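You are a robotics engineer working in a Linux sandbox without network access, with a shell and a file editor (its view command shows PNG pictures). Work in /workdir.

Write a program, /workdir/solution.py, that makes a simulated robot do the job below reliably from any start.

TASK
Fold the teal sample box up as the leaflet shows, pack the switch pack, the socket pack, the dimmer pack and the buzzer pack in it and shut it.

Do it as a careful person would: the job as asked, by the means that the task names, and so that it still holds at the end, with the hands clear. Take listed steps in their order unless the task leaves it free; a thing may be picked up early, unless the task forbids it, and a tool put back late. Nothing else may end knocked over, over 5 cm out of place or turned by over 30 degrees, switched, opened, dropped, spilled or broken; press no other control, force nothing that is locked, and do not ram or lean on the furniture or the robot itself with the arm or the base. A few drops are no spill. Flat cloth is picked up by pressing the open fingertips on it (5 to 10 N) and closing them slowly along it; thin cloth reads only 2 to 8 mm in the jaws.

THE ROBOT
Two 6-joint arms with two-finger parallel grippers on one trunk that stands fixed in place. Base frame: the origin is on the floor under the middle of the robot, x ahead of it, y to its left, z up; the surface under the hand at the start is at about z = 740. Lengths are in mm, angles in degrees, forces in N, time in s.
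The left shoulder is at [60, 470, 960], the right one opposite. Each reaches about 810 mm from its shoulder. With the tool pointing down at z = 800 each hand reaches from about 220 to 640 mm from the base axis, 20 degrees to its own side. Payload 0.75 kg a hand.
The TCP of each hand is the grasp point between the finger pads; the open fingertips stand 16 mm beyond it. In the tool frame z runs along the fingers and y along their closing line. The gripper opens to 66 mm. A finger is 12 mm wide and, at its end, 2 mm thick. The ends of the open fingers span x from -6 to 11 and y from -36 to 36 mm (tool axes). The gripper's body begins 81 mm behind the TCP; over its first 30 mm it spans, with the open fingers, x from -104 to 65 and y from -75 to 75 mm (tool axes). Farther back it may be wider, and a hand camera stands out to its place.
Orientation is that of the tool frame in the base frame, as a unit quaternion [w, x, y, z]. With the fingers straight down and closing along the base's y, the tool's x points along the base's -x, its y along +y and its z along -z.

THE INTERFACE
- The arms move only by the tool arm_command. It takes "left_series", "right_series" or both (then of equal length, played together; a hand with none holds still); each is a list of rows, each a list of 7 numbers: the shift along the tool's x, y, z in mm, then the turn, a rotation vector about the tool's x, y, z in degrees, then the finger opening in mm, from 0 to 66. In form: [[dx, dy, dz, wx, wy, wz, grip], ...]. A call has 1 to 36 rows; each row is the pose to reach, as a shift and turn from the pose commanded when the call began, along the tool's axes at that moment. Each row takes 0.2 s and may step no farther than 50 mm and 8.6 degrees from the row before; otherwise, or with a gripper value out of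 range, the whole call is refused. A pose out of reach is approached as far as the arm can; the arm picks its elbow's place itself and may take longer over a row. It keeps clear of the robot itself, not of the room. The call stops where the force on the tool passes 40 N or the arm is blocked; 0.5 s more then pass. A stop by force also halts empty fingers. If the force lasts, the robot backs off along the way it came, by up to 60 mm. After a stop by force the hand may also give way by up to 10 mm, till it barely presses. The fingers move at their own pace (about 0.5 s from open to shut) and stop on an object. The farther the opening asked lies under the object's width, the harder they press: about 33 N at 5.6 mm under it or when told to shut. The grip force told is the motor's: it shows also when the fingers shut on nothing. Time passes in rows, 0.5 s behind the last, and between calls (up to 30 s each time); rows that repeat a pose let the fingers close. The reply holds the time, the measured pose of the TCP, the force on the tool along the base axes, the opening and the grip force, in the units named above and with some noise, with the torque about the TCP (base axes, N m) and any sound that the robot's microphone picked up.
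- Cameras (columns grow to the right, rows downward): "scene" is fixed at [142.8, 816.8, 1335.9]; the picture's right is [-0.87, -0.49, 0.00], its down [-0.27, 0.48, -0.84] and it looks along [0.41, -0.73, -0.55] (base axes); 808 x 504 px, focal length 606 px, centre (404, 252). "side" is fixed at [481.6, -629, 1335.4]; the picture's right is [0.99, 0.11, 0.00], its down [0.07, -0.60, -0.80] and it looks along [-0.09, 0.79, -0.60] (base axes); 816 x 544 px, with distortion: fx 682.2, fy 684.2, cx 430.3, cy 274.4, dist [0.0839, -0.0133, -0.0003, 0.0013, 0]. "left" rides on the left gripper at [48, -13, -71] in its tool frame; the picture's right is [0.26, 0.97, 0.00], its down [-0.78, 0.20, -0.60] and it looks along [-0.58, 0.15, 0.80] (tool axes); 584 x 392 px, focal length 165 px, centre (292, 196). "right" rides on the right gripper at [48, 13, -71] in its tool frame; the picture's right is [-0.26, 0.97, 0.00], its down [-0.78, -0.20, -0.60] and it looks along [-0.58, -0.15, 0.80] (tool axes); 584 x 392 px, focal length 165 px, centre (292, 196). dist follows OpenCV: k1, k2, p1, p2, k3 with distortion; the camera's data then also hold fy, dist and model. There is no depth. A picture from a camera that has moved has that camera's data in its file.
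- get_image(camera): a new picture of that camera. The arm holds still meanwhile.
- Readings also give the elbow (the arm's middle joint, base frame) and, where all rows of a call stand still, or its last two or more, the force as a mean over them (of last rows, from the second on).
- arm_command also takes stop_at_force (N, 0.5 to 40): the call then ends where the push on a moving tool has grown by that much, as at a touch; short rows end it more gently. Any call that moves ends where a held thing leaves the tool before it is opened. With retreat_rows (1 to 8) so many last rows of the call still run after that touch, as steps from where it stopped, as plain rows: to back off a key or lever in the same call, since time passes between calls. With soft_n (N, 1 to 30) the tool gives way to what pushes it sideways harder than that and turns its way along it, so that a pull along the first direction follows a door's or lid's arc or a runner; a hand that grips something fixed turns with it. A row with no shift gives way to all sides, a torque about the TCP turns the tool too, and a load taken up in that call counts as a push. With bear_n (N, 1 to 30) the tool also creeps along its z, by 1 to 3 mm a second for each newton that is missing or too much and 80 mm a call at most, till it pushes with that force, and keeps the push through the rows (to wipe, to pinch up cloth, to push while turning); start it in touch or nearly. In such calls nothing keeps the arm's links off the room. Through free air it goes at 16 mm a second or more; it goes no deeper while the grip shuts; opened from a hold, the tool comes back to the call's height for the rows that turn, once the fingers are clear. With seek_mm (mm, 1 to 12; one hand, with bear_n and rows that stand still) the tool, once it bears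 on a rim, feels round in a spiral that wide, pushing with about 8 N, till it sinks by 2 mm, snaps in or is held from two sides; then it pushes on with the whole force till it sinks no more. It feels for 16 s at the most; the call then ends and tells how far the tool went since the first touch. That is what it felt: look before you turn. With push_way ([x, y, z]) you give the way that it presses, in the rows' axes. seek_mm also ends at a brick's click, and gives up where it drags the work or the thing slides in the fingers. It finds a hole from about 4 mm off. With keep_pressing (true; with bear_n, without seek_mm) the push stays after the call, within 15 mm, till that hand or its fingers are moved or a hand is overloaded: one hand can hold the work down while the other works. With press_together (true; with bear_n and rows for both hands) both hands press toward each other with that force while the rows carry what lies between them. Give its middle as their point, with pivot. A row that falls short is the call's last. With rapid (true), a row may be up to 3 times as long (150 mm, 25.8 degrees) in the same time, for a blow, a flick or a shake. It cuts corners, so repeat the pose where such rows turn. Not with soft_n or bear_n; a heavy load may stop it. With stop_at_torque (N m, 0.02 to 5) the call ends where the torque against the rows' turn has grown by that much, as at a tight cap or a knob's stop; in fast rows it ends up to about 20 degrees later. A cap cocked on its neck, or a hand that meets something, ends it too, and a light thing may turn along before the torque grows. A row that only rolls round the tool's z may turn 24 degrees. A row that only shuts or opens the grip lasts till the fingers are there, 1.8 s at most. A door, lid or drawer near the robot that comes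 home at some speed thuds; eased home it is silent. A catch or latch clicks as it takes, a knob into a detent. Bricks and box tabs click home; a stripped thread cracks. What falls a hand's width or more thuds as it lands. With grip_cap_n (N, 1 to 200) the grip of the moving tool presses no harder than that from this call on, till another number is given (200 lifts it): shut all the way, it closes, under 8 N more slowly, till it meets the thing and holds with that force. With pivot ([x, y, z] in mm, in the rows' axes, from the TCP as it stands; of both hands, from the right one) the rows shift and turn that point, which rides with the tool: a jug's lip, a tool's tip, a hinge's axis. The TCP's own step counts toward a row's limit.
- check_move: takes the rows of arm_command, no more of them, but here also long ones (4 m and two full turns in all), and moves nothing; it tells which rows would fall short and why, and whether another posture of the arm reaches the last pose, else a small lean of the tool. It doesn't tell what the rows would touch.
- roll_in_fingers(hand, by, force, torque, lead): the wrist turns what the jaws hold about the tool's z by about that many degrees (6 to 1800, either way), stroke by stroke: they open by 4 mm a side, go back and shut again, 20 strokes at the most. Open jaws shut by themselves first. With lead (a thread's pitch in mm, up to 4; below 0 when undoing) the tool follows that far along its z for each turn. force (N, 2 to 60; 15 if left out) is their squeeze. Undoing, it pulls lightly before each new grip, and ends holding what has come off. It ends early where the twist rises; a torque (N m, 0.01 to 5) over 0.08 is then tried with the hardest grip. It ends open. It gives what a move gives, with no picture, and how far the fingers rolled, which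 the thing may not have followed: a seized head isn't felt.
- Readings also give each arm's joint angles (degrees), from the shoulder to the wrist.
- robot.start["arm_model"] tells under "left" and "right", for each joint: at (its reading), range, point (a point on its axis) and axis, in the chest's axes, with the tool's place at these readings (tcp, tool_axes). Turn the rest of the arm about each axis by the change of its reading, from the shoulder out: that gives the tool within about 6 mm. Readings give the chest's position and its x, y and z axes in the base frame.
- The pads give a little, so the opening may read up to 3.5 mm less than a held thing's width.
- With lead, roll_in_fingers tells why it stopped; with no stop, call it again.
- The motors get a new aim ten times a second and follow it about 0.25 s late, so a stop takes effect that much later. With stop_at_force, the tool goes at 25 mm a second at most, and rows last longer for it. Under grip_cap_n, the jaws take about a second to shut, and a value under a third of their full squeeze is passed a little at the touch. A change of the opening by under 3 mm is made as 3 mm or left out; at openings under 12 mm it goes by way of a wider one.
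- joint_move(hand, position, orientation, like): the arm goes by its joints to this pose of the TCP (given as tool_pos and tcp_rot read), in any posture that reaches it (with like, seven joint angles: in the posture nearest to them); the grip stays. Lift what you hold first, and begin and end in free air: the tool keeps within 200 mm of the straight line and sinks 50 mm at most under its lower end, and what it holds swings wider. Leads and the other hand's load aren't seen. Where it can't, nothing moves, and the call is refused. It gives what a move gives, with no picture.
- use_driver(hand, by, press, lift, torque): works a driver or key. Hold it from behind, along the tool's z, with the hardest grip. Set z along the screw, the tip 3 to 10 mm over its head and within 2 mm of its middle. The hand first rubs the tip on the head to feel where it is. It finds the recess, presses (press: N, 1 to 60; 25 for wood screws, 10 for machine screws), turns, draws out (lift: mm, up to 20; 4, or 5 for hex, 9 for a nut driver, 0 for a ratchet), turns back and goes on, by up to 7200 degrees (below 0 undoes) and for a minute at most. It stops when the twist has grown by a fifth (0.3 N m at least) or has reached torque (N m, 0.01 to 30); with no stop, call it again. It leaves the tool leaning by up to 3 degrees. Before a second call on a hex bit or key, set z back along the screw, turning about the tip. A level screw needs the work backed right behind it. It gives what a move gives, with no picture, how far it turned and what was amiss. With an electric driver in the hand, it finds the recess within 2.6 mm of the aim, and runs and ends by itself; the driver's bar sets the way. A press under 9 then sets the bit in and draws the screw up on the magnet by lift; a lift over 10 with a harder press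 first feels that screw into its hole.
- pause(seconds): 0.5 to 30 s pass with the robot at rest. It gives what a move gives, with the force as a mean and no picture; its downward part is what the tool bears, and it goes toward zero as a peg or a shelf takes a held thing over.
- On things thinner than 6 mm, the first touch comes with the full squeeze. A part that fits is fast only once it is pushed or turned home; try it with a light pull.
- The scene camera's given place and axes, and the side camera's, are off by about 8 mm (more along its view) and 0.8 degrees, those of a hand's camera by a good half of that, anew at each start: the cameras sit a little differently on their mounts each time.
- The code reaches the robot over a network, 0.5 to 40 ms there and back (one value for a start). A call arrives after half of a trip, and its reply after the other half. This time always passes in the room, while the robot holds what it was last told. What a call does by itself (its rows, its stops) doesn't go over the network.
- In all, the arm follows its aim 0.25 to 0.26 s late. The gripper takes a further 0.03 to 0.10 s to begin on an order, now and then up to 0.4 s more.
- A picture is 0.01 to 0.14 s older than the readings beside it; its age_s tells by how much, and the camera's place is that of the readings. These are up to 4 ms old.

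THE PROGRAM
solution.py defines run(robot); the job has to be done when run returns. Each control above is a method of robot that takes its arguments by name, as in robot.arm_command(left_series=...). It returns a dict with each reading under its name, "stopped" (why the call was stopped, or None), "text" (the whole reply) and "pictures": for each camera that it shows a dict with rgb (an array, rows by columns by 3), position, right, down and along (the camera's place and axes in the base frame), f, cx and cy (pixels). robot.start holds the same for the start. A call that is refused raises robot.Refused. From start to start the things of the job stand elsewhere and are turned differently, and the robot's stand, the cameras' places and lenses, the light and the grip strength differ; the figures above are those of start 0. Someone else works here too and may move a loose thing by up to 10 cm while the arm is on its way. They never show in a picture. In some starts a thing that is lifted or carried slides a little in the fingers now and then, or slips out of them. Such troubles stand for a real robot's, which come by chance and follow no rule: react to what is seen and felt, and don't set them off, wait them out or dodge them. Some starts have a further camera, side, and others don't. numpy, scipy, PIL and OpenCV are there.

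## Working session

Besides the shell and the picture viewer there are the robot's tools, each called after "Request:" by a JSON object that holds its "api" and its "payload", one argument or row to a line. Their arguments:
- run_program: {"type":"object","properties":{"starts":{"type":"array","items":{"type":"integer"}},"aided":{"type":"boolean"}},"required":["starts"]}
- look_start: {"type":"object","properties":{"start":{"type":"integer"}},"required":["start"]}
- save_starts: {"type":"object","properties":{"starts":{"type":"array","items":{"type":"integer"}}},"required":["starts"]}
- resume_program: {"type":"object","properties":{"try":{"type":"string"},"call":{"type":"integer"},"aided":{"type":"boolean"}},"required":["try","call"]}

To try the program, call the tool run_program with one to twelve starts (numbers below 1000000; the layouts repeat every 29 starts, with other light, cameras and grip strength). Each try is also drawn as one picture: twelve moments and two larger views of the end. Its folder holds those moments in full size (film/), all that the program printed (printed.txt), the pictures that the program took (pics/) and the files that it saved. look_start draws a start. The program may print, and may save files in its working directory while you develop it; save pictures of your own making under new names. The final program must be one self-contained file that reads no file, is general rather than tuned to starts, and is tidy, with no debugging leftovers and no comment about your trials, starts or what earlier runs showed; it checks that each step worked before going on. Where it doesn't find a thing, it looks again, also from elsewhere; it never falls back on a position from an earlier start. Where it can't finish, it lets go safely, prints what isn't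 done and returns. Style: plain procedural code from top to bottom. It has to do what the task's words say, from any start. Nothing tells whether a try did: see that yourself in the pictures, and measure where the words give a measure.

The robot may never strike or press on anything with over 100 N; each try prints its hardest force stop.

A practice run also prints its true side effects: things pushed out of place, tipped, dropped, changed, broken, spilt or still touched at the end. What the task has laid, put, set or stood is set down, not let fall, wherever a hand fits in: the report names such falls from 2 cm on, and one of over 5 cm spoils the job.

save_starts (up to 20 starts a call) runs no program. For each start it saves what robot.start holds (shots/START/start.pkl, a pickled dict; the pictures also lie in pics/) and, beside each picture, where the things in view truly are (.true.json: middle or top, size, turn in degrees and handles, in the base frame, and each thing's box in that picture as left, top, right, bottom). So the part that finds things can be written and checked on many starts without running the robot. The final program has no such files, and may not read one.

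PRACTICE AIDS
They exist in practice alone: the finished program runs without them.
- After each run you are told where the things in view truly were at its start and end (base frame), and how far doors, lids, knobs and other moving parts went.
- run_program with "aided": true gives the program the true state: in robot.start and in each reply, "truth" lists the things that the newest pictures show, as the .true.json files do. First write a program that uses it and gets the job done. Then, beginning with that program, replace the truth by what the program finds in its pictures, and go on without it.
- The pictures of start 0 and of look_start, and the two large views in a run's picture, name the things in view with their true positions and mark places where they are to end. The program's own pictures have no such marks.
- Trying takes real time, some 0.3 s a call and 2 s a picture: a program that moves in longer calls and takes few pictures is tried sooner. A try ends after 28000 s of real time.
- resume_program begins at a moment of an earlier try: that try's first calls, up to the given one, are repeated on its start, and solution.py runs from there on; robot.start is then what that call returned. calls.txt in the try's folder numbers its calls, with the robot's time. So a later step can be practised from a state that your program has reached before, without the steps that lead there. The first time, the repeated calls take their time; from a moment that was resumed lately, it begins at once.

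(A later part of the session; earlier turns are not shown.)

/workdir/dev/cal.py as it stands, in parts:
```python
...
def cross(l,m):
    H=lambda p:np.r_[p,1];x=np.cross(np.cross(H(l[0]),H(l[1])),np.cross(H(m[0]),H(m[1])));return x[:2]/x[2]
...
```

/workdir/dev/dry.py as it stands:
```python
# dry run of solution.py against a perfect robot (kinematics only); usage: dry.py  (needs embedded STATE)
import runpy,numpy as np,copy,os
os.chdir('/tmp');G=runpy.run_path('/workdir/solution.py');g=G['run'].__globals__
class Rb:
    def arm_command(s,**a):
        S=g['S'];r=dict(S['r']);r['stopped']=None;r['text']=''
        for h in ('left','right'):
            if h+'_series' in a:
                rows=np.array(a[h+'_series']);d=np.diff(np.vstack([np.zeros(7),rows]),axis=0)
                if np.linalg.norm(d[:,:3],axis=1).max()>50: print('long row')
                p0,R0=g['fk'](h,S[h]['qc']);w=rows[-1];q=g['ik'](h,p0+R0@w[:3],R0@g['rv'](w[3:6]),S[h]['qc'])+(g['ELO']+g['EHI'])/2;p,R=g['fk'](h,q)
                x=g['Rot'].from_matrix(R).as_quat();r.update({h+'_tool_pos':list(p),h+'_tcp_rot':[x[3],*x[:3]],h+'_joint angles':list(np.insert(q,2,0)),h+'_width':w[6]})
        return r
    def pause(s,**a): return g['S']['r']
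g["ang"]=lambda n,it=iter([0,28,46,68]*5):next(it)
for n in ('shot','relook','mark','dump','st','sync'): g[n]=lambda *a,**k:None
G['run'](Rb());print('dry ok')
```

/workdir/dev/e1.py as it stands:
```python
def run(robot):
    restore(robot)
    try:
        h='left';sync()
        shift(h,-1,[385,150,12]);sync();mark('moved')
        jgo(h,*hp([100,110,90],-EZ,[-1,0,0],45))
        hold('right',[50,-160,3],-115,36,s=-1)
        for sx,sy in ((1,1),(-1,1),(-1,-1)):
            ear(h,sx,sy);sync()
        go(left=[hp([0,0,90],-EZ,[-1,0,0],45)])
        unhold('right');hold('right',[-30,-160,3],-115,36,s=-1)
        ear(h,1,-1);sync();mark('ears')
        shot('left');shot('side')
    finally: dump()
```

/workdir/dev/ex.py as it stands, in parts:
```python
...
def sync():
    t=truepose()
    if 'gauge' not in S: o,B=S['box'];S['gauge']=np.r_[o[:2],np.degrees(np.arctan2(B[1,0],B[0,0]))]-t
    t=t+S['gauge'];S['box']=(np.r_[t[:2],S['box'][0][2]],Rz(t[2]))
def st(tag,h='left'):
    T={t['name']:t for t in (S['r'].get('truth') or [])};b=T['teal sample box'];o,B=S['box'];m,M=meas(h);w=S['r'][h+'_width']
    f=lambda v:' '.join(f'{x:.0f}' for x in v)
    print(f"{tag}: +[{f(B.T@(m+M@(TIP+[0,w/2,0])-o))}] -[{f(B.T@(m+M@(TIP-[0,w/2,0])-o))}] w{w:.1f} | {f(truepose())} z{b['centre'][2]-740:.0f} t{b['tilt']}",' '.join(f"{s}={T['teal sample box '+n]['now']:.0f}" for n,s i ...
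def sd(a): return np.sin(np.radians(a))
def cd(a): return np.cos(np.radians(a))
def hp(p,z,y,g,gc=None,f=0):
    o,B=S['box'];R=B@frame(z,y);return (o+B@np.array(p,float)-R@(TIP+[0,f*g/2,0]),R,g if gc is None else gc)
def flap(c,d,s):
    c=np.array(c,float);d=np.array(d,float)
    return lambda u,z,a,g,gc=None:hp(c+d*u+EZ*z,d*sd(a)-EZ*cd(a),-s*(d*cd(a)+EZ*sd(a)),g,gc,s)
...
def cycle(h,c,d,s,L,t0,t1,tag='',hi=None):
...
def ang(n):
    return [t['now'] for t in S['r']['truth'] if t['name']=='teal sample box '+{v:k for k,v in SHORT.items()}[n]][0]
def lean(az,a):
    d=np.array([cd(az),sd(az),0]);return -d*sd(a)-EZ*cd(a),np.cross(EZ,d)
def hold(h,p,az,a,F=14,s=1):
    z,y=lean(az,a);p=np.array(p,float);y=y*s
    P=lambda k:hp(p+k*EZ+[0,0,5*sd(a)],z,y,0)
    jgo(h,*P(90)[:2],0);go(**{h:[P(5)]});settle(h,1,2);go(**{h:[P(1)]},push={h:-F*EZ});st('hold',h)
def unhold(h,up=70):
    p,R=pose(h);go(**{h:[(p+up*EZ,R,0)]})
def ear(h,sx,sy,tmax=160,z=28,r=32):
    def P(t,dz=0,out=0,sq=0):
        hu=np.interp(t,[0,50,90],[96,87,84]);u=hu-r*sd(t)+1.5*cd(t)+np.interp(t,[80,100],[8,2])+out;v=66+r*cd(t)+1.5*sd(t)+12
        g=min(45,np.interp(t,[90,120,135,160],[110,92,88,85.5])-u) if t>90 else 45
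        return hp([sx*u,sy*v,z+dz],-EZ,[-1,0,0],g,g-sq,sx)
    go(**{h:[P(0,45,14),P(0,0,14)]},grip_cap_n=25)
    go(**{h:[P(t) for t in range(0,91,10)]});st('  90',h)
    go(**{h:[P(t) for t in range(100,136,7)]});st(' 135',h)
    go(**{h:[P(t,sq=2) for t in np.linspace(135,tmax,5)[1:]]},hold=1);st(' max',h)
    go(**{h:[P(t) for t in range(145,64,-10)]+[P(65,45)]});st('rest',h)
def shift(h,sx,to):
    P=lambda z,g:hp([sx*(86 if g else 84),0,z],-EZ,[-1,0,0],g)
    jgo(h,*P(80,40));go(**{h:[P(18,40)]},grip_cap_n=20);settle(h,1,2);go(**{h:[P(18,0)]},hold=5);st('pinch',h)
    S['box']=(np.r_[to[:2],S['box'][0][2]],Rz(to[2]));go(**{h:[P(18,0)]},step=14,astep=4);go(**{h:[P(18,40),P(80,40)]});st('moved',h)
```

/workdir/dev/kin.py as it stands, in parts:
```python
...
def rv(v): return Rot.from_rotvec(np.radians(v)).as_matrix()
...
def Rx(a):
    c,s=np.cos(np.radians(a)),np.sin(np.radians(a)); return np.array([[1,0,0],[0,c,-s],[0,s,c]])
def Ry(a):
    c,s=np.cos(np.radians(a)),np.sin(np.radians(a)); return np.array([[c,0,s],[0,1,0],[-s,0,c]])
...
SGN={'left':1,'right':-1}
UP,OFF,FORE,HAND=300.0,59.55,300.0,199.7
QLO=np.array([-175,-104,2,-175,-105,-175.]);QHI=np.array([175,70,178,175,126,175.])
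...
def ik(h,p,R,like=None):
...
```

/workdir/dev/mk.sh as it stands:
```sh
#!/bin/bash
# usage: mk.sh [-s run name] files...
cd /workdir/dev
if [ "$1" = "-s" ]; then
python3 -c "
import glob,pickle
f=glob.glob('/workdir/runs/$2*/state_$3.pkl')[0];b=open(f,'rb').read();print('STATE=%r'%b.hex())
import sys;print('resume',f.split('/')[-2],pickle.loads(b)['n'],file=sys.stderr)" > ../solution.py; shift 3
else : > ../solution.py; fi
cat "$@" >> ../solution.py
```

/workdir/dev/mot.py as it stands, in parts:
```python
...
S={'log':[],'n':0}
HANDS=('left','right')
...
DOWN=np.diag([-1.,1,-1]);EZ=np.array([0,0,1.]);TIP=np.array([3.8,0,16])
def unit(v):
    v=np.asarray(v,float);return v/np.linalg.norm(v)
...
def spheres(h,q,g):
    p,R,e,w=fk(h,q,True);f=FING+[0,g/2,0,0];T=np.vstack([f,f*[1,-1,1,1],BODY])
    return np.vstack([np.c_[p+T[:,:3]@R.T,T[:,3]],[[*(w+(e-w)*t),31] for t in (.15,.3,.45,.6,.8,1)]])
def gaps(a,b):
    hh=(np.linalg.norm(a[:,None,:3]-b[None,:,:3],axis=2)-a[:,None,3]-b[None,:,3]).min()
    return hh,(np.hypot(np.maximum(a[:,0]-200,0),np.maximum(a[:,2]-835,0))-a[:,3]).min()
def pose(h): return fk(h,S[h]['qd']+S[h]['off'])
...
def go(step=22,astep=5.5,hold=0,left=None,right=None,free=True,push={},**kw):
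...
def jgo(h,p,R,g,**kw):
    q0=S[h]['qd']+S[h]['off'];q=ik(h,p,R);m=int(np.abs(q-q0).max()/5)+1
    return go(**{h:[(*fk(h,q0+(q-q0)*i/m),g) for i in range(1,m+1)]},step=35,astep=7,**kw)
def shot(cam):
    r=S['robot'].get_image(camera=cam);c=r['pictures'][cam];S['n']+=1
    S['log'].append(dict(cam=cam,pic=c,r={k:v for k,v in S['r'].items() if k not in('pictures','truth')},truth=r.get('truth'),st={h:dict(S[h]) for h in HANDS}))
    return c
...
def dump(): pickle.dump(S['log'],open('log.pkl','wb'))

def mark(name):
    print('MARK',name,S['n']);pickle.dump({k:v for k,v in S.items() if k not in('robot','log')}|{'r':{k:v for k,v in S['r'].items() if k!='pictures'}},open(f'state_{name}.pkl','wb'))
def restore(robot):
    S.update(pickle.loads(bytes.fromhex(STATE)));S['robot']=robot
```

View /workdir/runs/027_start16/film.png

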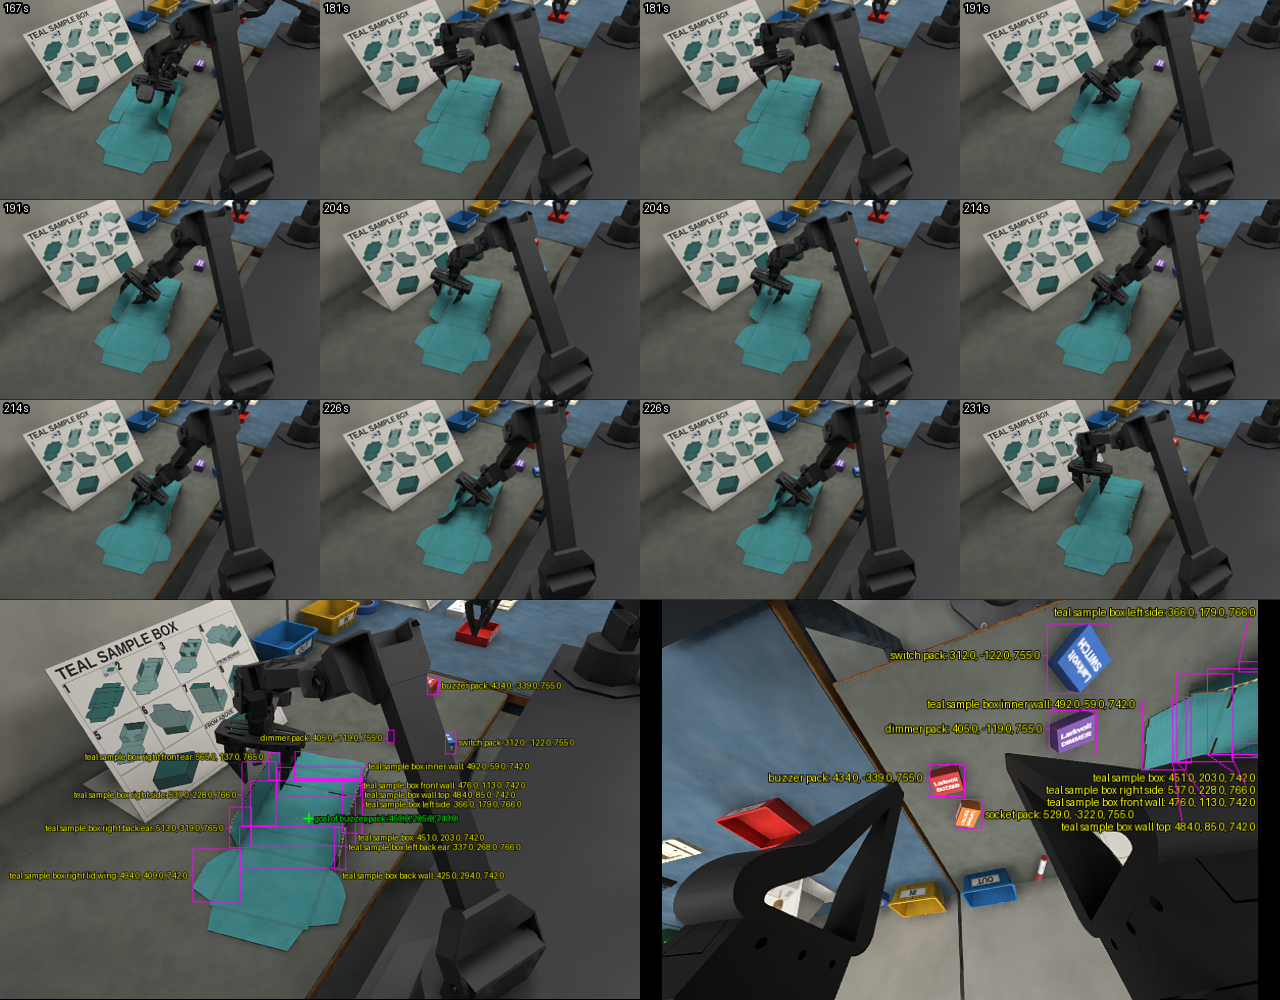

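```bash
cd /workdir/dev; sed -i "s/if t>90 else 45/if t>90 else np.interp(t,[40,80],[14,45])/" ex.py; sed -i "s/\[385,150,12\]/[400,160,12]/" e1.py; ./mk.sh -s 027 r3 kin.py mot.py cal.py ex.py e1.py;  python3 dry.py 2>&1 | tail -1
```

```text
RuntimeError: left cannot reach [546.  82. 828.]resume 027_start16 119
```

```bash
cd /workdir/dev; cat >> ex.py <<'E'
def near(h,w,f=0,axis=False,lim=590):
    p,R,g=w;at=TIP+[0,f*g/2,0];t=p+R@at;sh=np.array([60,470.*SGN[h],960])
    ax=unit(np.cross(-R[:,2],sh-t))
    if axis: ax=R[:,1]*np.sign(ax@R[:,1])
    for a in np.arange(0,50,.5):
        R1=rv(ax*a)@R;p1=t-R1@at
        if np.linalg.norm(p1-R1[:,2]*HAND-sh)<lim: break
    return p1,R1,g
E
sed -i "s/return hp(\[sx\*u,sy\*v,z+dz\],-EZ,\[-1,0,0\],g,g-sq,sx)/return near(h,hp([sx*u,sy*v,z+dz],-EZ,[-1,0,0],g,g-sq,sx),sx)/" ex.py;  ./mk.sh -s 027 r3 kin.py mot.py cal.py ex.py e1.py;  python3 dry.py 2>&1 | tail -1
```

```text
dry okresume 027_start16 119
```

Request:
{"api": "resume_program", "payload": {
  "try": "027_start16",
  "call": 119,
  "aided": true
}}

```text
start 16: the program crashed; ended at 267 s after 18 calls; force stops 0; side effects: kit inner is still touched; picture: runs/028_start16/film.png
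truly, at the start (base frame, mm): teal sample box middle [423.0, 178.0, 741.0], turned 14.0 degrees; switch pack middle [312.0, -122.0, 755.0], turned -141.0 degrees; teal sample box inside top [422.0, 179.0, 743.0], turned 14.0 degrees; socket pack middle [529.0, -322.0, 755.0], turned -31.0 degrees; dimmer pack middle [405.0, -119.0, 755.0], turned 99.0 degrees; buzzer pack middle [434.0, -339.0, 755.0], turned 89.0 degrees; teal sample box left front ear middle [340.0, 59.0, 741.0], turned to -0.0 degrees (shut 90.0, open 0.0); teal sample box left side middle [317.0, 151.0, 741.0], turned to -0.0 degrees (shut 90.0, open 0.0); teal sample box front wall middle [446.0, 86.0, 741.0], turned to -0.0 degrees (shut 90.0, open 0.0); teal sample box left back ear middle [294.0, 242.0, 741.0], turned to 0.0 degrees (shut 90.0, open 0.0); teal sample box wall top middle [453.0, 59.0, 741.0], turned to -0.0 degrees (shut 90.0, open 0.0); teal sample box inner wall middle [460.0, 32.0, 741.0], turned to -0.0 degrees (shut 90.0, open 0.0); teal sample box back wall middle [399.0, 269.0, 741.0], turned to -0.0 degrees (shut 90.0, open 0.0); teal sample box left lid wing middle [282.0, 334.0, 741.0], turned to 0.0 degrees (shut 90.0, open 0.0); teal sample box right front ear middle [552.0, 113.0, 741.0], turned to -0.0 degrees (shut 90.0, open 0.0); teal sample box right side middle [528.0, 205.0, 741.0], turned to -0.0 degrees (shut 90.0, open 0.0)
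truly, at the end (base frame, mm): teal sample box middle [393.0, 159.0, 742.0], turned 15.0 degrees; switch pack middle [312.0, -122.0, 755.0], turned -141.0 degrees; teal sample box inside top [392.0, 161.0, 743.0], turned 15.0 degrees; socket pack middle [529.0, -322.0, 755.0], turned -31.0 degrees; dimmer pack middle [405.0, -119.0, 755.0], turned 99.0 degrees; buzzer pack middle [434.0, -339.0, 755.0], turned 89.0 degrees; teal sample box inner wall middle [431.0, 14.0, 741.0], turned to 0.2 degrees (shut 90.0, open 0.0); teal sample box right back ear middle [455.0, 273.0, 766.0], turned to 3.8 degrees (shut 90.0, open 0.0); teal sample box wall top middle [424.0, 41.0, 741.0], turned to -0.2 degrees (shut 90.0, open 0.0); teal sample box right front ear middle [506.0, 91.0, 765.0], turned to -3.1 degrees (shut 90.0, open 0.0); teal sample box front wall middle [417.0, 68.0, 742.0], turned to 0.0 degrees (shut 90.0, open 0.0); teal sample box right side middle [480.0, 182.0, 766.0], turned to 75.6 degrees (shut 90.0, open 0.0); teal sample box right lid wing middle [441.0, 365.0, 742.0], turned to 0.3 degrees (shut 90.0, open 0.0); teal sample box back wall middle [369.0, 251.0, 742.0], turned to 0.0 degrees (shut 90.0, open 0.0); teal sample box lid middle [346.0, 337.0, 742.0], turned to -0.0 degrees (shut 90.0, open 0.0); teal sample box left front ear middle [329.0, 45.0, 766.0], turned to -6.4 degrees (shut 90.0, open 0.0)
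truly, parts that move: teal sample box left front ear turns from 90 (shut) to 0 (open) degrees: -0 at the start, -6.4 to -0 on the way, -6.4 at the end; teal sample box left side turns from 90 (shut) to 0 (open) degrees: -0 at the start, -0 to 89.8 on the way, 81 at the end; teal sample box front wall turns from 90 (shut) to 0 (open) degrees: -0 at the start, -0 to 1.8 on the way, 0 at the end; teal sample box left back ear turns from 90 (shut) to 0 (open) degrees: 0 at the start, -6.4 to 0 on the way, -6.4 at the end; teal sample box wall top turns from 90 (shut) to 0 (open) degrees: -0 at the start, -0.2 to 0.2 on the way, -0.2 at the end; teal sample box inner wall turns from 90 (shut) to 0 (open) degrees: -0 at the start, -0 to 0.2 on the way, 0.2 at the end; teal sample box back wall turns from 90 (shut) to 0 (open) degrees: -0 at the start, -6.9 to -0 on the way, 0 at the end; teal sample box left lid wing turns from 90 (shut) to 0 (open) degrees: 0 at the start, 0 to 0.2 on the way, 0.2 at the end
pinch: +[-84 -2 20] -[-82 -2 20] w1.8 | 452 204 16 z2 t0 LS=90 RS=75 LF=-6 LB=-6 RB=-3
moved: +[-108 0 77] -[-68 0 77] w40.0 | 400 164 12 z2 t0 LS=81 RS=74 LF=-6 LB=-6 RB=-3
MARK moved 127
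hold: +[48 -161 5] -[48 -161 5] w0.0 | 400 164 12 z2 t0 RS=74 LF=-6 RF=-3 RB=-3
  90: +[65 90 29] -[110 90 29] w44.3 | 397 162 13 z4 t2 RS=116 LF=-6 RF=-3 RB=16 FW=2 BW=-7 LID=5
 135: +[64 56 28] -[89 56 28] w25.6 | 396 161 14 z2 t0 RS=126 LF=-6 RF=-3 RB=1
 max: +[73 47 27] -[83 47 27] w9.7 | 396 161 14 z2 t0 RS=111 LF=-6 RF=-3 RB=2
rest: +[63 93 71] -[96 93 71] w33.5 | 393 159 15 z2 t0 RS=76 LF=-6 RF=-3 RB=4
Traceback (most recent call last):
  File "solution.py", line 338, in run
    ear(h,sx,sy);sync()
    ~~~^^^^^^^^^
  File "solution.py", line 313, in ear
    go(**{h:[P(0,45,14),P(0,0,14)]},grip_cap_n=25)
    ~~^^^^^^^^^^^^^^^^^^^^^^^^^^^^^^^^^^^^^^^^^^^^
  File "solution.py", line 94, in go
    if (len(P)==1 and gp[0]<0) or gp[1]<0 or (qd<QLO).any() or (qd>QHI).any(): raise RuntimeError(f'{h} at {np.round(p)} gaps {np.round(gp)} q {np.round(qd)}')
                                                                               ^^^^^^^^^^^^^^^^^^^^^^^^^^^^^^^^^^^^^^^^^^^^^^^^^^^^^^^^^^^^^^^^^^^^^^^^^^^^^^^^
RuntimeError: left at [242. 236. 783.] gaps [221.  -6.] q [ 52.  15. 132.   0.  33. 157.]
```

```bash
cd /workdir/dev
python3 - <<'E'
s=open('ex.py').read()
a=s.index('def ear(');b=s.index('def shift(')
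s=s[:a]+s[b:]+'''
def margin(h,ws,other=None):
    ot=HANDS[h=='left'];o=spheres(ot,S[ot]['qd']+S[ot]['off'],S[ot]['g']) if other is None else other;m=99;last=None
    for p,R,g in ws:
        q=ik(h,p,R)
        if q is None or (last is not None and np.abs(q-last).max()>150): return -99
        m=min(m,*gaps(spheres(h,q,g),o),(q-QLO).min(),(QHI-q).min());last=q
    return m
def ear(h,sx,sy,tmax=150,z=20,r=42):
    def P(t,s,g=0,dz=0,out=0):
        n=np.array([sx*cd(t),sy*sd(t),0]);p=np.array([sx*(85-r*sd(t)+out),sy*(65.7+r*cd(t)),z+dz])
        return near(h,hp(p,-EZ,s*n,g),0,True)
    ms={s:margin(h,[P(0,s,34,0,9)]+[P(t,s) for t in range(0,tmax+1,15)]) for s in (1,-1)};s=max(ms,key=ms.get);print(ms)
    jgo(h,*P(0,s,34,55,9));go(**{h:[P(0,s,34,0,9)]},grip_cap_n=30);go(**{h:[P(0,s,0,0,4)]+[P(0,s)]*4});st('pinch',h)
    go(**{h:[P(t,s) for t in range(0,91,6)]});st('  90',h)
    go(**{h:[P(t,s) for t in range(96,tmax+1,6)]},hold=1);st(' max',h)
    go(**{h:[P(t,s) for t in range(tmax,77,-6)]+[P(80,s,12),P(80,s,16,0,3),P(80,s,16,55,5)]});st('rest',h)
'''
open('ex.py','w').write(s)
E
cat > e1.py <<'E'
def run(robot):
    restore(robot)
    try:
        h='left';sync()
        hold('right',[50,-160,3],-115,36,s=-1)
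        for sx,sy in ((1,1),(-1,1),(-1,-1)):
            ear(h,sx,sy);sync()
        jgo(h,*hp([0,60,90],-EZ,[0,1,0],16))
        unhold('right');hold('right',[-50,-160,3],-135,36,s=-1)
        ear(h,1,-1);sync();mark('ears')
        shot('left');shot('side')
    finally: dump()
E
./mk.sh -s 028 moved kin.py mot.py cal.py ex.py e1.py;  python3 dry.py 2>&1 | grep -v '^ '| tail -6
```

```text
{1: np.float64(30.734165887512148), -1: -99}
{1: np.float64(17.54072205866877), -1: -99}
{1: -99, -1: np.float64(-30.456891931025332)}
Traceback (most recent call last):
RuntimeError: left at [360.  45. 775.] gaps [-2. 95.] q [55. 47. 73.  0. 61.  4.]resume 028_start16 127
```

```bash
cd /workdir/dev; python3 - <<'E'
s=open('ex.py').read()
a=s.index('def ear(')
s=s[:a]+'''
def hpose(p,az,a,s,k=0):
    z,y=lean(az,a);return hp(np.array(p,float)+[0,0,k+5*sd(a)],z,y*s,0)
def ear(h,sx,sy,tmax=150,z=20,r=42):
    def P(t,s,g=0,dz=0,out=0):
        n=np.array([sx*cd(t),sy*sd(t),0]);p=np.array([sx*(85-r*sd(t)+out),sy*(65.7+r*cd(t)),z+dz])
        return near(h,hp(p,-EZ,s*n,g),0,True)
    W={s:[P(0,s,34,0,9)]+[P(t,s) for t in range(0,tmax+1,15)] for s in (1,-1)};opts=[];far=np.array([[0,0,5000,1.]])
    for x in (-65,0,65):
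      for az in range(-170,-60,20):
        for a in (30,38,46):
          for hs in (-1,1):
            k=([x,-163,3],az,a,hs);w=hpose(*k)
            if margin('right',[w,hpose(*k,70)],far)<5 or (hs>0 and a>30): continue
            o=spheres('right',ik('right',*w[:2]),0)
            opts+=[(min(margin(h,W[s],o),25)+3*(k==S.get('hk')),s,k) for s in W]
    m,s,k=max(opts,key=lambda o:o[0]);print(round(m),s,k)
    if k!=S.get('hk'):
        if S.get('hk'): jgo(h,*hp([0,80,100],-EZ,[0,1,0],16));unhold('right')
        hold('right',k[0],k[1],k[2],s=k[3]);S['hk']=k
    jgo(h,*P(0,s,34,55,9));go(**{h:[P(0,s,34,0,9)]},grip_cap_n=30);go(**{h:[P(0,s,0,0,4)]+[P(0,s)]*4});st('pinch',h)
    go(**{h:[P(t,s) for t in range(0,91,6)]});st('  90',h)
    go(**{h:[P(t,s) for t in range(96,tmax+1,6)]},hold=1);st(' max',h)
    go(**{h:[P(t,s) for t in range(tmax,77,-6)]+[P(80,s,12),P(80,s,16,0,3),P(80,s,16,55,5)]});st('rest',h)
'''
open('ex.py','w').write(s)
E
cat > e1.py <<'E'
def run(robot):
    restore(robot)
    try:
        h='left';sync()
        for sx,sy in ((1,1),(-1,1),(-1,-1),(1,-1)):
            ear(h,sx,sy);sync()
        mark('ears')
        shot('left');shot('side')
    finally: dump()
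E
./mk.sh -s 028 moved kin.py mot.py cal.py ex.py e1.py;  python3 dry.py 2>&1 | grep -v '^ '| tail -6
```

```text
25 1 ([-65, -163, 3], -170, 30, -1)
21 1 ([-65, -163, 3], -170, 30, -1)
5 -1 ([65, -163, 3], -110, 30, 1)
6 -1 ([-65, -163, 3], -170, 30, -1)
dry okresume 028_start16 127
```

Request:
{"api": "resume_program", "payload": {
  "try": "028_start16",
  "call": 127,
  "aided": true
}}

```text
start 16: the program ran to its end; ended at 387 s after 50 calls; force stops 1, the hardest at 40 N; side effects: none; picture: runs/029_start16/film.png
truly, at the start (base frame, mm): teal sample box middle [423.0, 178.0, 741.0], turned 14.0 degrees; switch pack middle [312.0, -122.0, 755.0], turned -141.0 degrees; teal sample box inside top [422.0, 179.0, 743.0], turned 14.0 degrees; socket pack middle [529.0, -322.0, 755.0], turned -31.0 degrees; dimmer pack middle [405.0, -119.0, 755.0], turned 99.0 degrees; buzzer pack middle [434.0, -339.0, 755.0], turned 89.0 degrees; teal sample box left front ear middle [340.0, 59.0, 741.0], turned to -0.0 degrees (shut 90.0, open 0.0); teal sample box left side middle [317.0, 151.0, 741.0], turned to -0.0 degrees (shut 90.0, open 0.0); teal sample box front wall middle [446.0, 86.0, 741.0], turned to -0.0 degrees (shut 90.0, open 0.0); teal sample box left back ear middle [294.0, 242.0, 741.0], turned to 0.0 degrees (shut 90.0, open 0.0); teal sample box wall top middle [453.0, 59.0, 741.0], turned to -0.0 degrees (shut 90.0, open 0.0); teal sample box inner wall middle [460.0, 32.0, 741.0], turned to -0.0 degrees (shut 90.0, open 0.0); teal sample box back wall middle [399.0, 269.0, 741.0], turned to -0.0 degrees (shut 90.0, open 0.0); teal sample box left lid wing middle [282.0, 334.0, 741.0], turned to 0.0 degrees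 (shut 90.0, open 0.0); teal sample box right front ear middle [552.0, 113.0, 741.0], turned to -0.0 degrees (shut 90.0, open 0.0); teal sample box right side middle [528.0, 205.0, 741.0], turned to -0.0 degrees (shut 90.0, open 0.0)
truly, at the end (base frame, mm): teal sample box middle [411.0, 187.0, 742.0], turned -3.0 degrees; switch pack middle [312.0, -122.0, 755.0], turned -141.0 degrees; teal sample box inside top [411.0, 189.0, 743.0], turned -3.0 degrees; socket pack middle [529.0, -322.0, 755.0], turned -31.0 degrees; dimmer pack middle [405.0, -119.0, 755.0], turned 99.0 degrees; buzzer pack middle [434.0, -339.0, 755.0], turned 89.0 degrees; teal sample box right front ear middle [471.0, 107.0, 772.0], turned to 66.2 degrees (shut 90.0, open 0.0); teal sample box inner wall middle [404.0, 37.0, 742.0], turned to 0.0 degrees (shut 90.0, open 0.0); teal sample box wall top middle [405.0, 65.0, 742.0], turned to -0.1 degrees (shut 90.0, open 0.0); teal sample box front wall middle [406.0, 93.0, 742.0], turned to 0.1 degrees (shut 90.0, open 0.0); teal sample box right side middle [501.0, 183.0, 766.0], turned to 75.7 degrees (shut 90.0, open 0.0); teal sample box left front ear middle [348.0, 119.0, 771.0], turned to 78.8 degrees (shut 90.0, open 0.0); teal sample box right back ear middle [477.0, 256.0, 772.0], turned to 77.7 degrees (shut 90.0, open 0.0); teal sample box left side middle [323.0, 191.0, 766.0], turned to 81.1 degrees (shut 90.0, open 0.0); teal sample box left back ear middle [353.0, 261.0, 770.0], turned to 78.8 degrees (shut 90.0, open 0.0); teal sample box back wall middle [415.0, 281.0, 742.0], turned to 0.0 degrees (shut 90.0, open 0.0)
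truly, parts that move: teal sample box left front ear turns from 90 (shut) to 0 (open) degrees: -0 at the start, -6.4 to 149.3 on the way, 78.8 at the end; teal sample box left side turns from 90 (shut) to 0 (open) degrees: -0 at the start, -0 to 91.7 on the way, 81.1 at the end; teal sample box front wall turns from 90 (shut) to 0 (open) degrees: -0 at the start, -4.1 to 2.3 on the way, 0.1 at the end; teal sample box left back ear turns from 90 (shut) to 0 (open) degrees: 0 at the start, -6.4 to 151.1 on the way, 78.8 at the end; teal sample box wall top turns from 90 (shut) to 0 (open) degrees: -0 at the start, -0.2 to 1.3 on the way, -0.1 at the end; teal sample box inner wall turns from 90 (shut) to 0 (open) degrees: -0 at the start, -0 to 2 on the way, 0 at the end; teal sample box back wall turns from 90 (shut) to 0 (open) degrees: -0 at the start, -1.5 to 1.2 on the way, 0 at the end; teal sample box left lid wing turns from 90 (shut) to 0 (open) degrees: 0 at the start, 0 to 0.2 on the way, 0.2 at the end
25 1 ([-65, -163, 3], -170, 30, -1)
hold: +[-68 -164 5] -[-68 -164 5] w0.0 | 400 164 12 z2 t0 LS=81 RS=74 LF=-6 RF=-3 LB=-6
pinch: +[87 109 21] -[85 109 21] w1.8 | 400 164 12 z3 t1 LS=81 RS=89 LF=-6 FW=-4 WT=1 IW=2 BW=1
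  90: +[43 65 20] -[43 63 20] w1.8 | 402 164 12 z2 t0 RS=91 LF=-6 LB=-6 RB=90 FW=-1
 max: +[62 28 21] -[63 27 21] w1.8 | 401 164 12 z2 t0 LS=81 RS=90 LF=-6 RF=-3 RB=147
rest: +[51 83 71] -[48 67 71] w15.8 | 402 164 12 z2 t0 RS=75 LF=-6 LB=-6 RB=78
22 1 ([-65, -163, 3], -170, 30, -1)
pinch: +[-87 111 20] -[-85 111 20] w1.8 | 398 164 13 z3 t1 LS=91 LF=-6 LB=3 RB=78 FW=-4 WT=1 IW=2 BW=1
  90: +[-41 66 19] -[-41 64 19] w1.8 | 398 164 13 z2 t0 LS=92 RS=75 LF=-6 LB=91 RB=78
 max: +[-67 25 20] -[-68 24 20] w1.8 | 396 165 13 z2 t0 LS=92 RS=75 LF=-6 LB=151 RB=78 BW=-1
rest: +[-48 84 74] -[-46 68 74] w16.2 | 397 165 13 z2 t0 LS=81 LF=-6 LB=79 RB=78 FW=-1
5 -1 ([65, -163, 3], -110, 30, 1)
hold: +[61 -165 5] -[61 -165 5] w0.0 | 397 165 13 z2 t0 LS=81 RS=75 RF=-3 LB=79 RB=78 FW=-1
pinch: +[-83 -107 19] -[-85 -107 19] w1.8 | 397 165 13 z2 t0 LS=89 RS=75 LF=-1 RF=-3 LB=79 RB=78 FW=-1 IW=1
  90: +[-42 -66 20] -[-42 -68 20] w1.8 | 397 165 13 z2 t0 LS=90 RS=75 LF=90 RF=-3 LB=79 RB=78 FW=-1 IW=1
 max: +[-63 -30 22] -[-61 -31 22] w1.8 | 398 165 13 z4 t1 LS=88 RS=75 LF=149 RF=-3 LB=79 RB=78 FW=-4 WT=1 IW=2
rest: +[-51 -64 73] -[-54 -79 73] w15.8 | 398 165 13 z2 t0 LS=82 RS=75 LF=79 RF=-3 LB=79 RB=78 FW=-1 WT=1 IW=0
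6 -1 ([-65, -163, 3], -170, 30, -1)
hold: +[-66 -165 5] -[-66 -165 5] w0.0 | 398 165 13 z2 t0 LS=82 RS=75 LF=79 LB=79 RB=78 FW=-1
pinch: +[85 -109 15] -[86 -109 15] w1.8 | 399 165 12 z7 t4 LS=82 RS=90 LF=79 RF=-1 LB=79 RB=78 FW=2 WT=1 BW=-2
STOP stopped in row 12 (left hand): the force on the tool passed its limit at 40 N (the readings are from after the
  90: +[77 -100 27] -[79 -101 27] w2.5 | 406 166 14 z7 t3 LS=81 RS=88 LF=79 RF=25 LB=79 RB=78 FW=-1 BW=1
 max: +[67 -29 24] -[65 -29 24] w1.8 | 412 190 -1 z5 t2 LS=81 RS=87 LF=79 RF=136 LB=79 RB=78 FW=-0 BW=1
rest: +[46 -66 72] -[49 -82 71] w15.5 | 411 187 -3 z2 t0 LS=81 RS=76 LF=79 RF=66 LB=79 RB=78
MARK ears 175
```

```bash
cd /workdir/dev
cat maps.py util.py; python3 - < maps.py; ls ../tmp
```

```text
from util import *
ims=[]
for s in range(29):
    d,T=load(s)
    A=[ortho(d['pictures'][c],(0,0),-90,(-700,500),(50,950),740,3.2) for c in ('scene','side')]
    g=[a.astype(int).max(2) for a in A]
    im=np.where((g[0]>=g[1])[...,None],A[0],A[1]).copy()
    im=np.clip(im*1.3,0,255).astype(np.uint8)
    f=lambda x,y:(int((700-y)/3.2),int((950-x)/3.2))
    for y in (470,-470): cv2.circle(im,f(60,y),int(600/3.2),(255,255,0),1)
    cv2.line(im,f(200,600),f(200,-600),(255,0,0),1)
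    cv2.putText(im,str(s),(5,20),0,0.7,(255,255,0),2)
    ims.append(im)
    for n in ('leaflet','marker pen'):
        if n in T: print(s,T[n])
ims.append(ims[0]*0)
save('../tmp/a.png',np.vstack([np.hstack(ims[i*5:i*5+5]) for i in range(6)]))
import numpy as np, cv2, json, glob, pickle
def load(s):
    d=pickle.load(open(f'/workdir/shots/{s}/start.pkl','rb'))
    T={}
    for f in glob.glob(f'/workdir/shots/{s}/pics/*.true.json'):
        for t in json.load(open(f))['things']: T[t['name']]=t
    return d,T
def project(c,P):
    P=np.asarray(P,float)
    d=P-np.asarray(c['position'])
    x=d@np.asarray(c['right']);y=d@np.asarray(c['down']);z=d@np.asarray(c['along'])
    z=np.where(z>1,z,np.nan)
    x=x/z;y=y/z
    if c.get('dist') is not None:
        k1,k2,p1,p2,k3=c['dist'];r2=x*x+y*y
        k=1+k1*r2+k2*r2*r2+k3*r2**3
        x,y=x*k+2*p1*x*y+p2*(r2+2*x*x),y*k+p1*(r2+2*y*y)+2*p2*x*y
    return np.stack([c['cx']+c['f']*x,c['cy']+c.get('fy',c['f'])*y],-1)
def ortho(c,o,yaw,xr,yr,z,res):
    xs=np.arange(xr[0],xr[1],res);ys=np.arange(yr[1],yr[0],-res)
    X,Y=np.meshgrid(xs,ys);a=np.radians(yaw)
    P=np.stack([o[0]+X*np.cos(a)-Y*np.sin(a),o[1]+X*np.sin(a)+Y*np.cos(a),np.full_like(X,z)],-1)
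    uv=np.nan_to_num(project(c,P),nan=-1).astype(np.float32)
    return cv2.remap(c['rgb'],uv[...,0],uv[...,1],cv2.INTER_CUBIC)
def save(p,im): cv2.imwrite(p,im[...,::-1])
13 {'name': 'leaflet', 'centre': [504.0, 434.0, 873.0], 'size': [420.0, 193.0, 265.0], 'yaw': -61.0, 'tilt': 0, 'foot_top_z': [740.0, 1005.0], 'box': [261, 125, 534, 307]}
25 {'name': 'leaflet', 'centre': [531.0, 371.0, 873.0], 'size': [420.0, 193.0, 265.0], 'yaw': -40.0, 'tilt': 0, 'foot_top_z': [740.0, 1005.0], 'box': [253, 125, 584, 392]}
28 {'name': 'leaflet', 'centre': [454.0, 534.0, 873.0], 'size': [420.0, 193.0, 265.0], 'yaw': -53.0, 'tilt': 0, 'foot_top_z': [740.0, 1005.0], 'box': [249, 53, 584, 279]}
28 {'name': 'marker pen', 'centre': [706.0, 352.0, 749.0], 'size': [135.0, 20.0, 18.0], 'yaw': 39.0, 'tilt': 0, 'foot_top_z': [740.0, 758.0], 'box': [237, 185, 259, 222]}
a.png
b.png
fits.pkl
sc0.png
sc10.png
sc20.png
```

View /workdir/tmp/a.png

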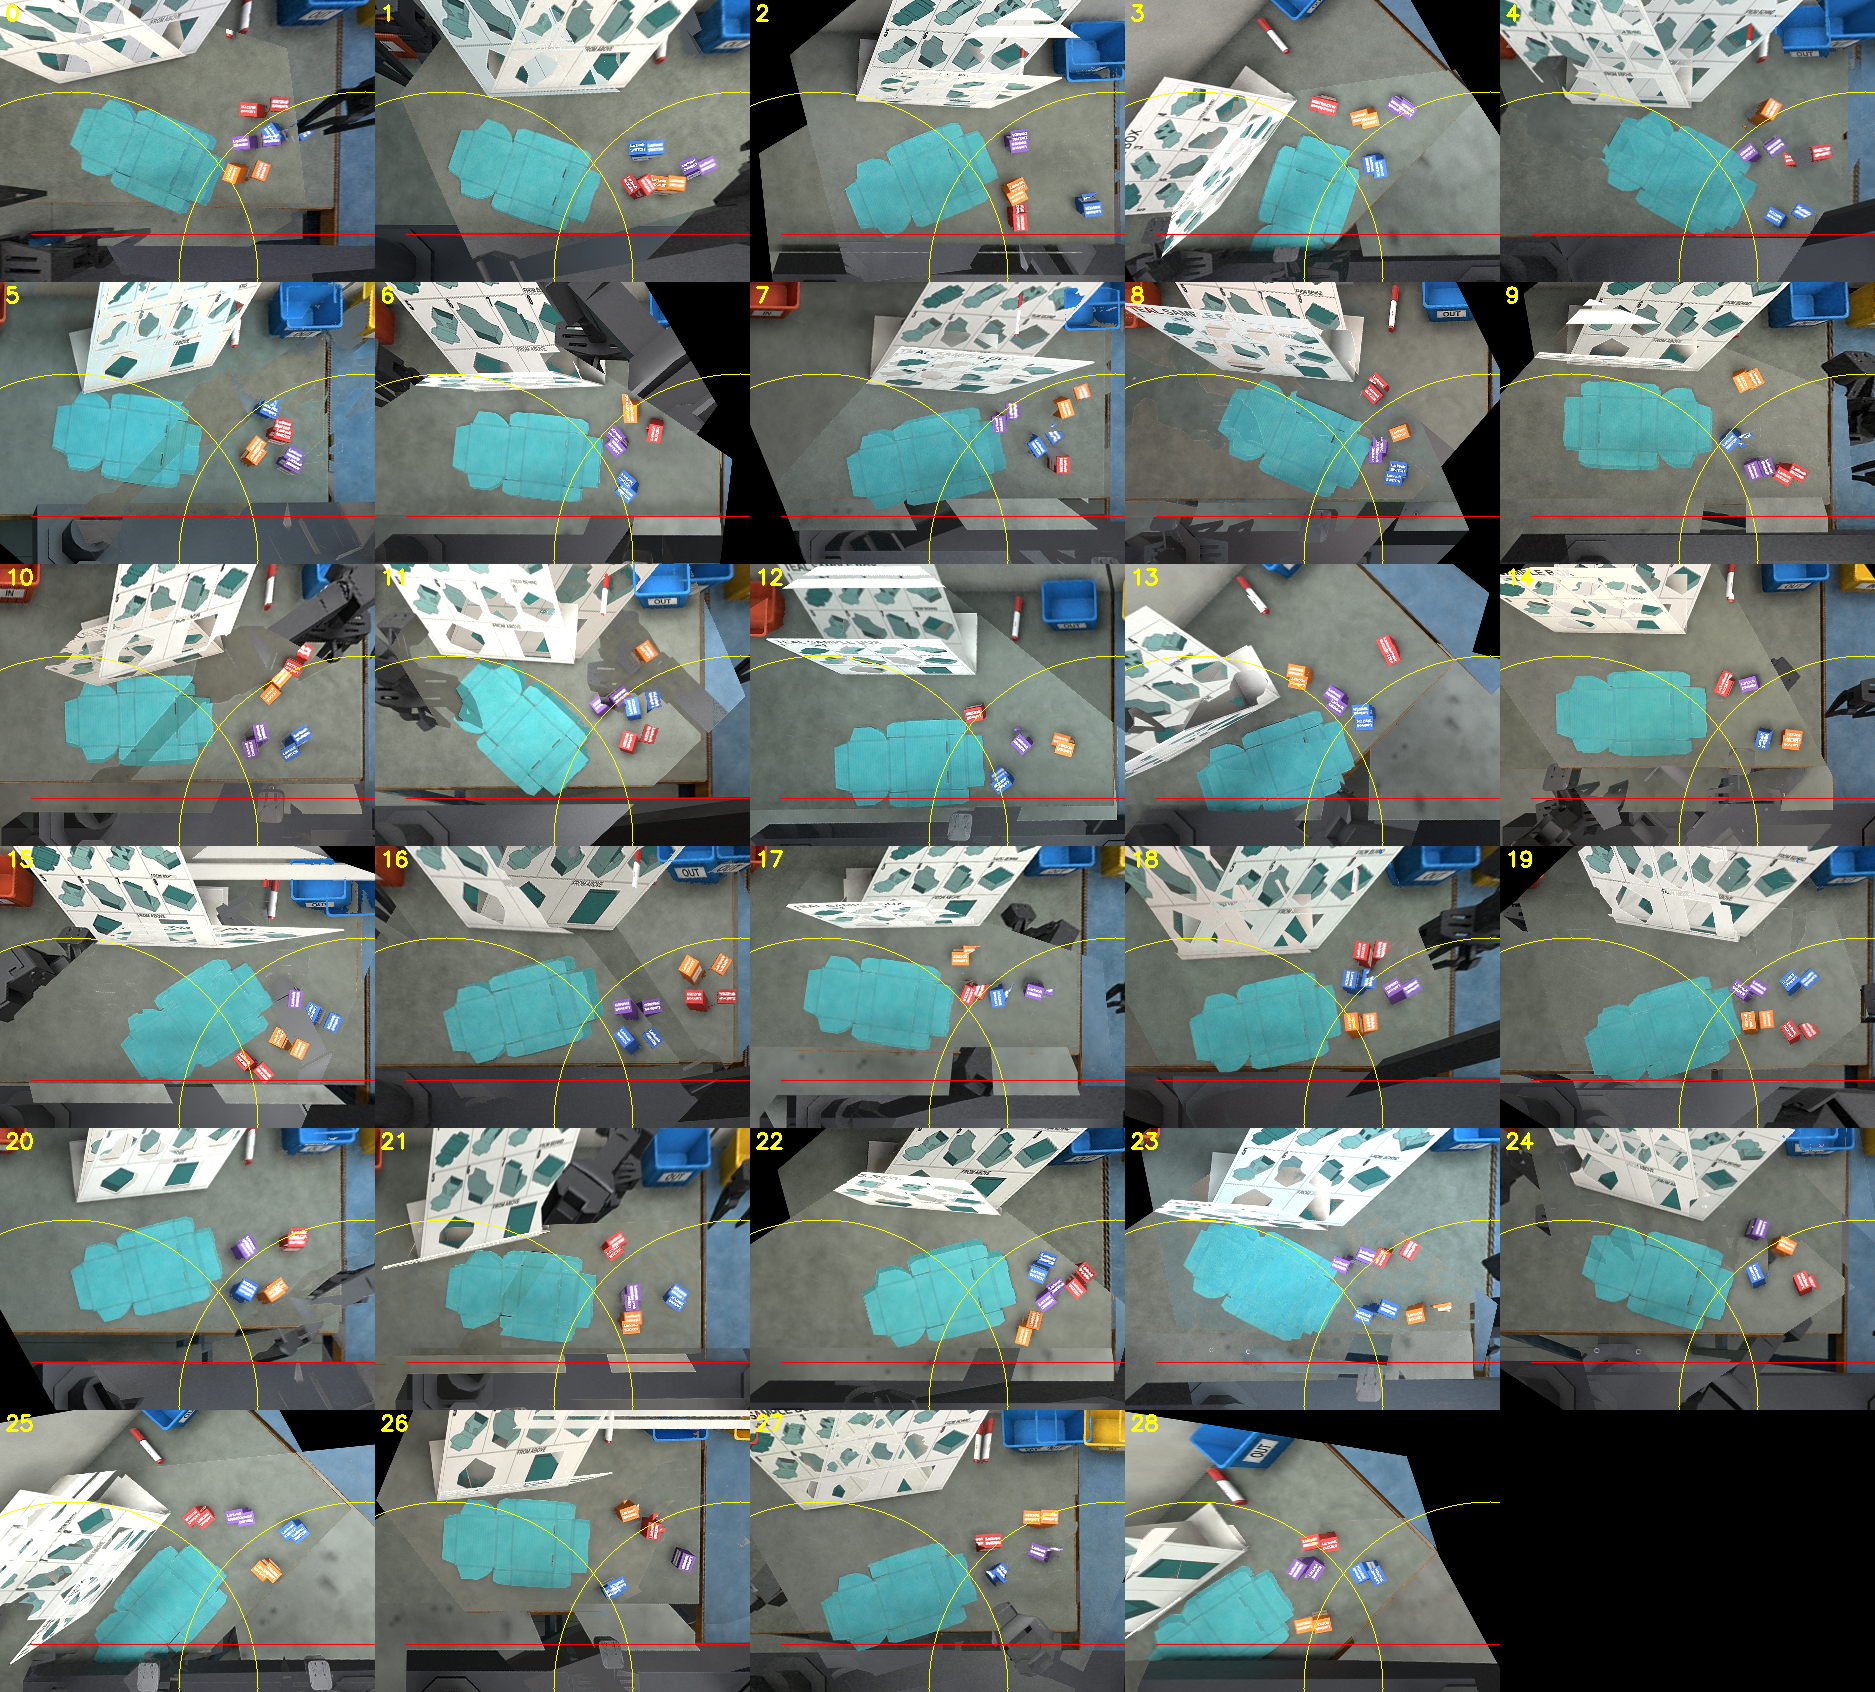

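```bash
cd /workdir/dev; cat >> ex.py <<'E'
def iwpoint(h1,T,rho=35):
    d=lambda a:np.array([-cd(a),sd(a)]);return np.array([-69,1.5])+50*d(h1)+7*d(h1+T/2)+rho*d(h1+T)+1.5*d(h1+T-90)
def roll(T0,x=0,side=0):
    def P(h1,T,lam,rho=35,g=None,sq=0,dy=0,dz=0):
        a=iwpoint(h1,T,rho)+[dy,dz]
        if g is None: g=min(66,(a[0]+70.5)/cd(lam))
        R=Ry(-side)@Rx(lam);return hp([x,a[0],a[1]],R@-EZ,R@[0,1,0],g,max(0,g-sq),1)
    hold('left',[20,30,3],110,25,F=16,s=1)
    e=iwpoint(0,T0,52);z0=max(4,e[1]-16);R=Ry(-side)@Rx(25);Q=lambda y,z:hp([x,y,z],R@-EZ,R@[0,1,0],0)
    jgo('right',*Q(e[0]-14,z0+60));go(right=[Q(e[0]-14,z0),Q(e[0]+2,z0)],grip_cap_n=30);st('touch','right')
    go(right=[P(h1,max(T0+h1/6,T),25,g=0,dy=dy) for h1,T,dy in ((10,20,-7),(20,25,-4),(30,30,-2),(45,40,0),(60,50,0))]);st('60','right')
    go(right=[P(70,58,30,g=30),P(78,64,35,g=50),P(85,70,38)]);st('85','right')
    go(right=[P(91,80,38),P(91,90,35)]);st('90','right');shot('side')
    go(right=[P(91,105,30),P(91,120,25)]);st('120','right')
    go(right=[P(91,135,20)]);st('135','right');shot('side');mark('w135')
    p,R_=pose('left');go(left=[(p-R_[:,2]*100,R_,0)]);st('free','right')
    go(right=[P(91,150,12),P(91,165,5)]);st('165','right')
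    go(right=[P(91,180,0,sq=10)],hold=4);st('180','right')
    go(right=[P(91,180,0,g=30,dy=10),P(91,180,0,g=30,dy=10,dz=70)]);st('open','right')
E
cat > e1.py <<'E'
def run(robot):
    restore(robot)
    try:
        h='left';unhold('right');jgo('right',np.array([330,-300,950.]),DOWN,0);sync()
        shift(h,-1,[385,130,0]);sync()
        c,d,L=[0,-122.5,0],[0,-1,0],52.5
        jgo(h,*flap(c,d,1)(-10,90,0,66))
        for t1 in (60,90):
            cycle(h,c,d,1,L,max(0,ang('WT')+ang('IW')),t1);sync()
        mark('iw')
        roll(ang('WT')+ang('IW'))
        mark('front');shot('right');shot('side')
    finally: dump()
E
sed -i 's/it=iter(\[0,28,46,68\]\*5):next(it)/it=iter([0,0,10,10,18,18]*5):next(it)/' dry.py
./mk.sh -s 029 ears kin.py mot.py cal.py ex.py e1.py;  python3 dry.py 2>&1 | grep -v '^ '| tail -6
```

```text
Traceback (most recent call last):
RuntimeError: right cannot reach [389.  69. 774.]resume 029_start16 175
```

```bash
cd /workdir/dev; sed -i "s/roll(ang('WT')+ang('IW'))/roll(ang('WT')+ang('IW'),-10,22)/" e1.py; ./mk.sh -s 029 ears kin.py mot.py cal.py ex.py e1.py;  python3 dry.py 2>&1 | grep -v '^ '| tail -6
```

```text
dry okresume 029_start16 175
```

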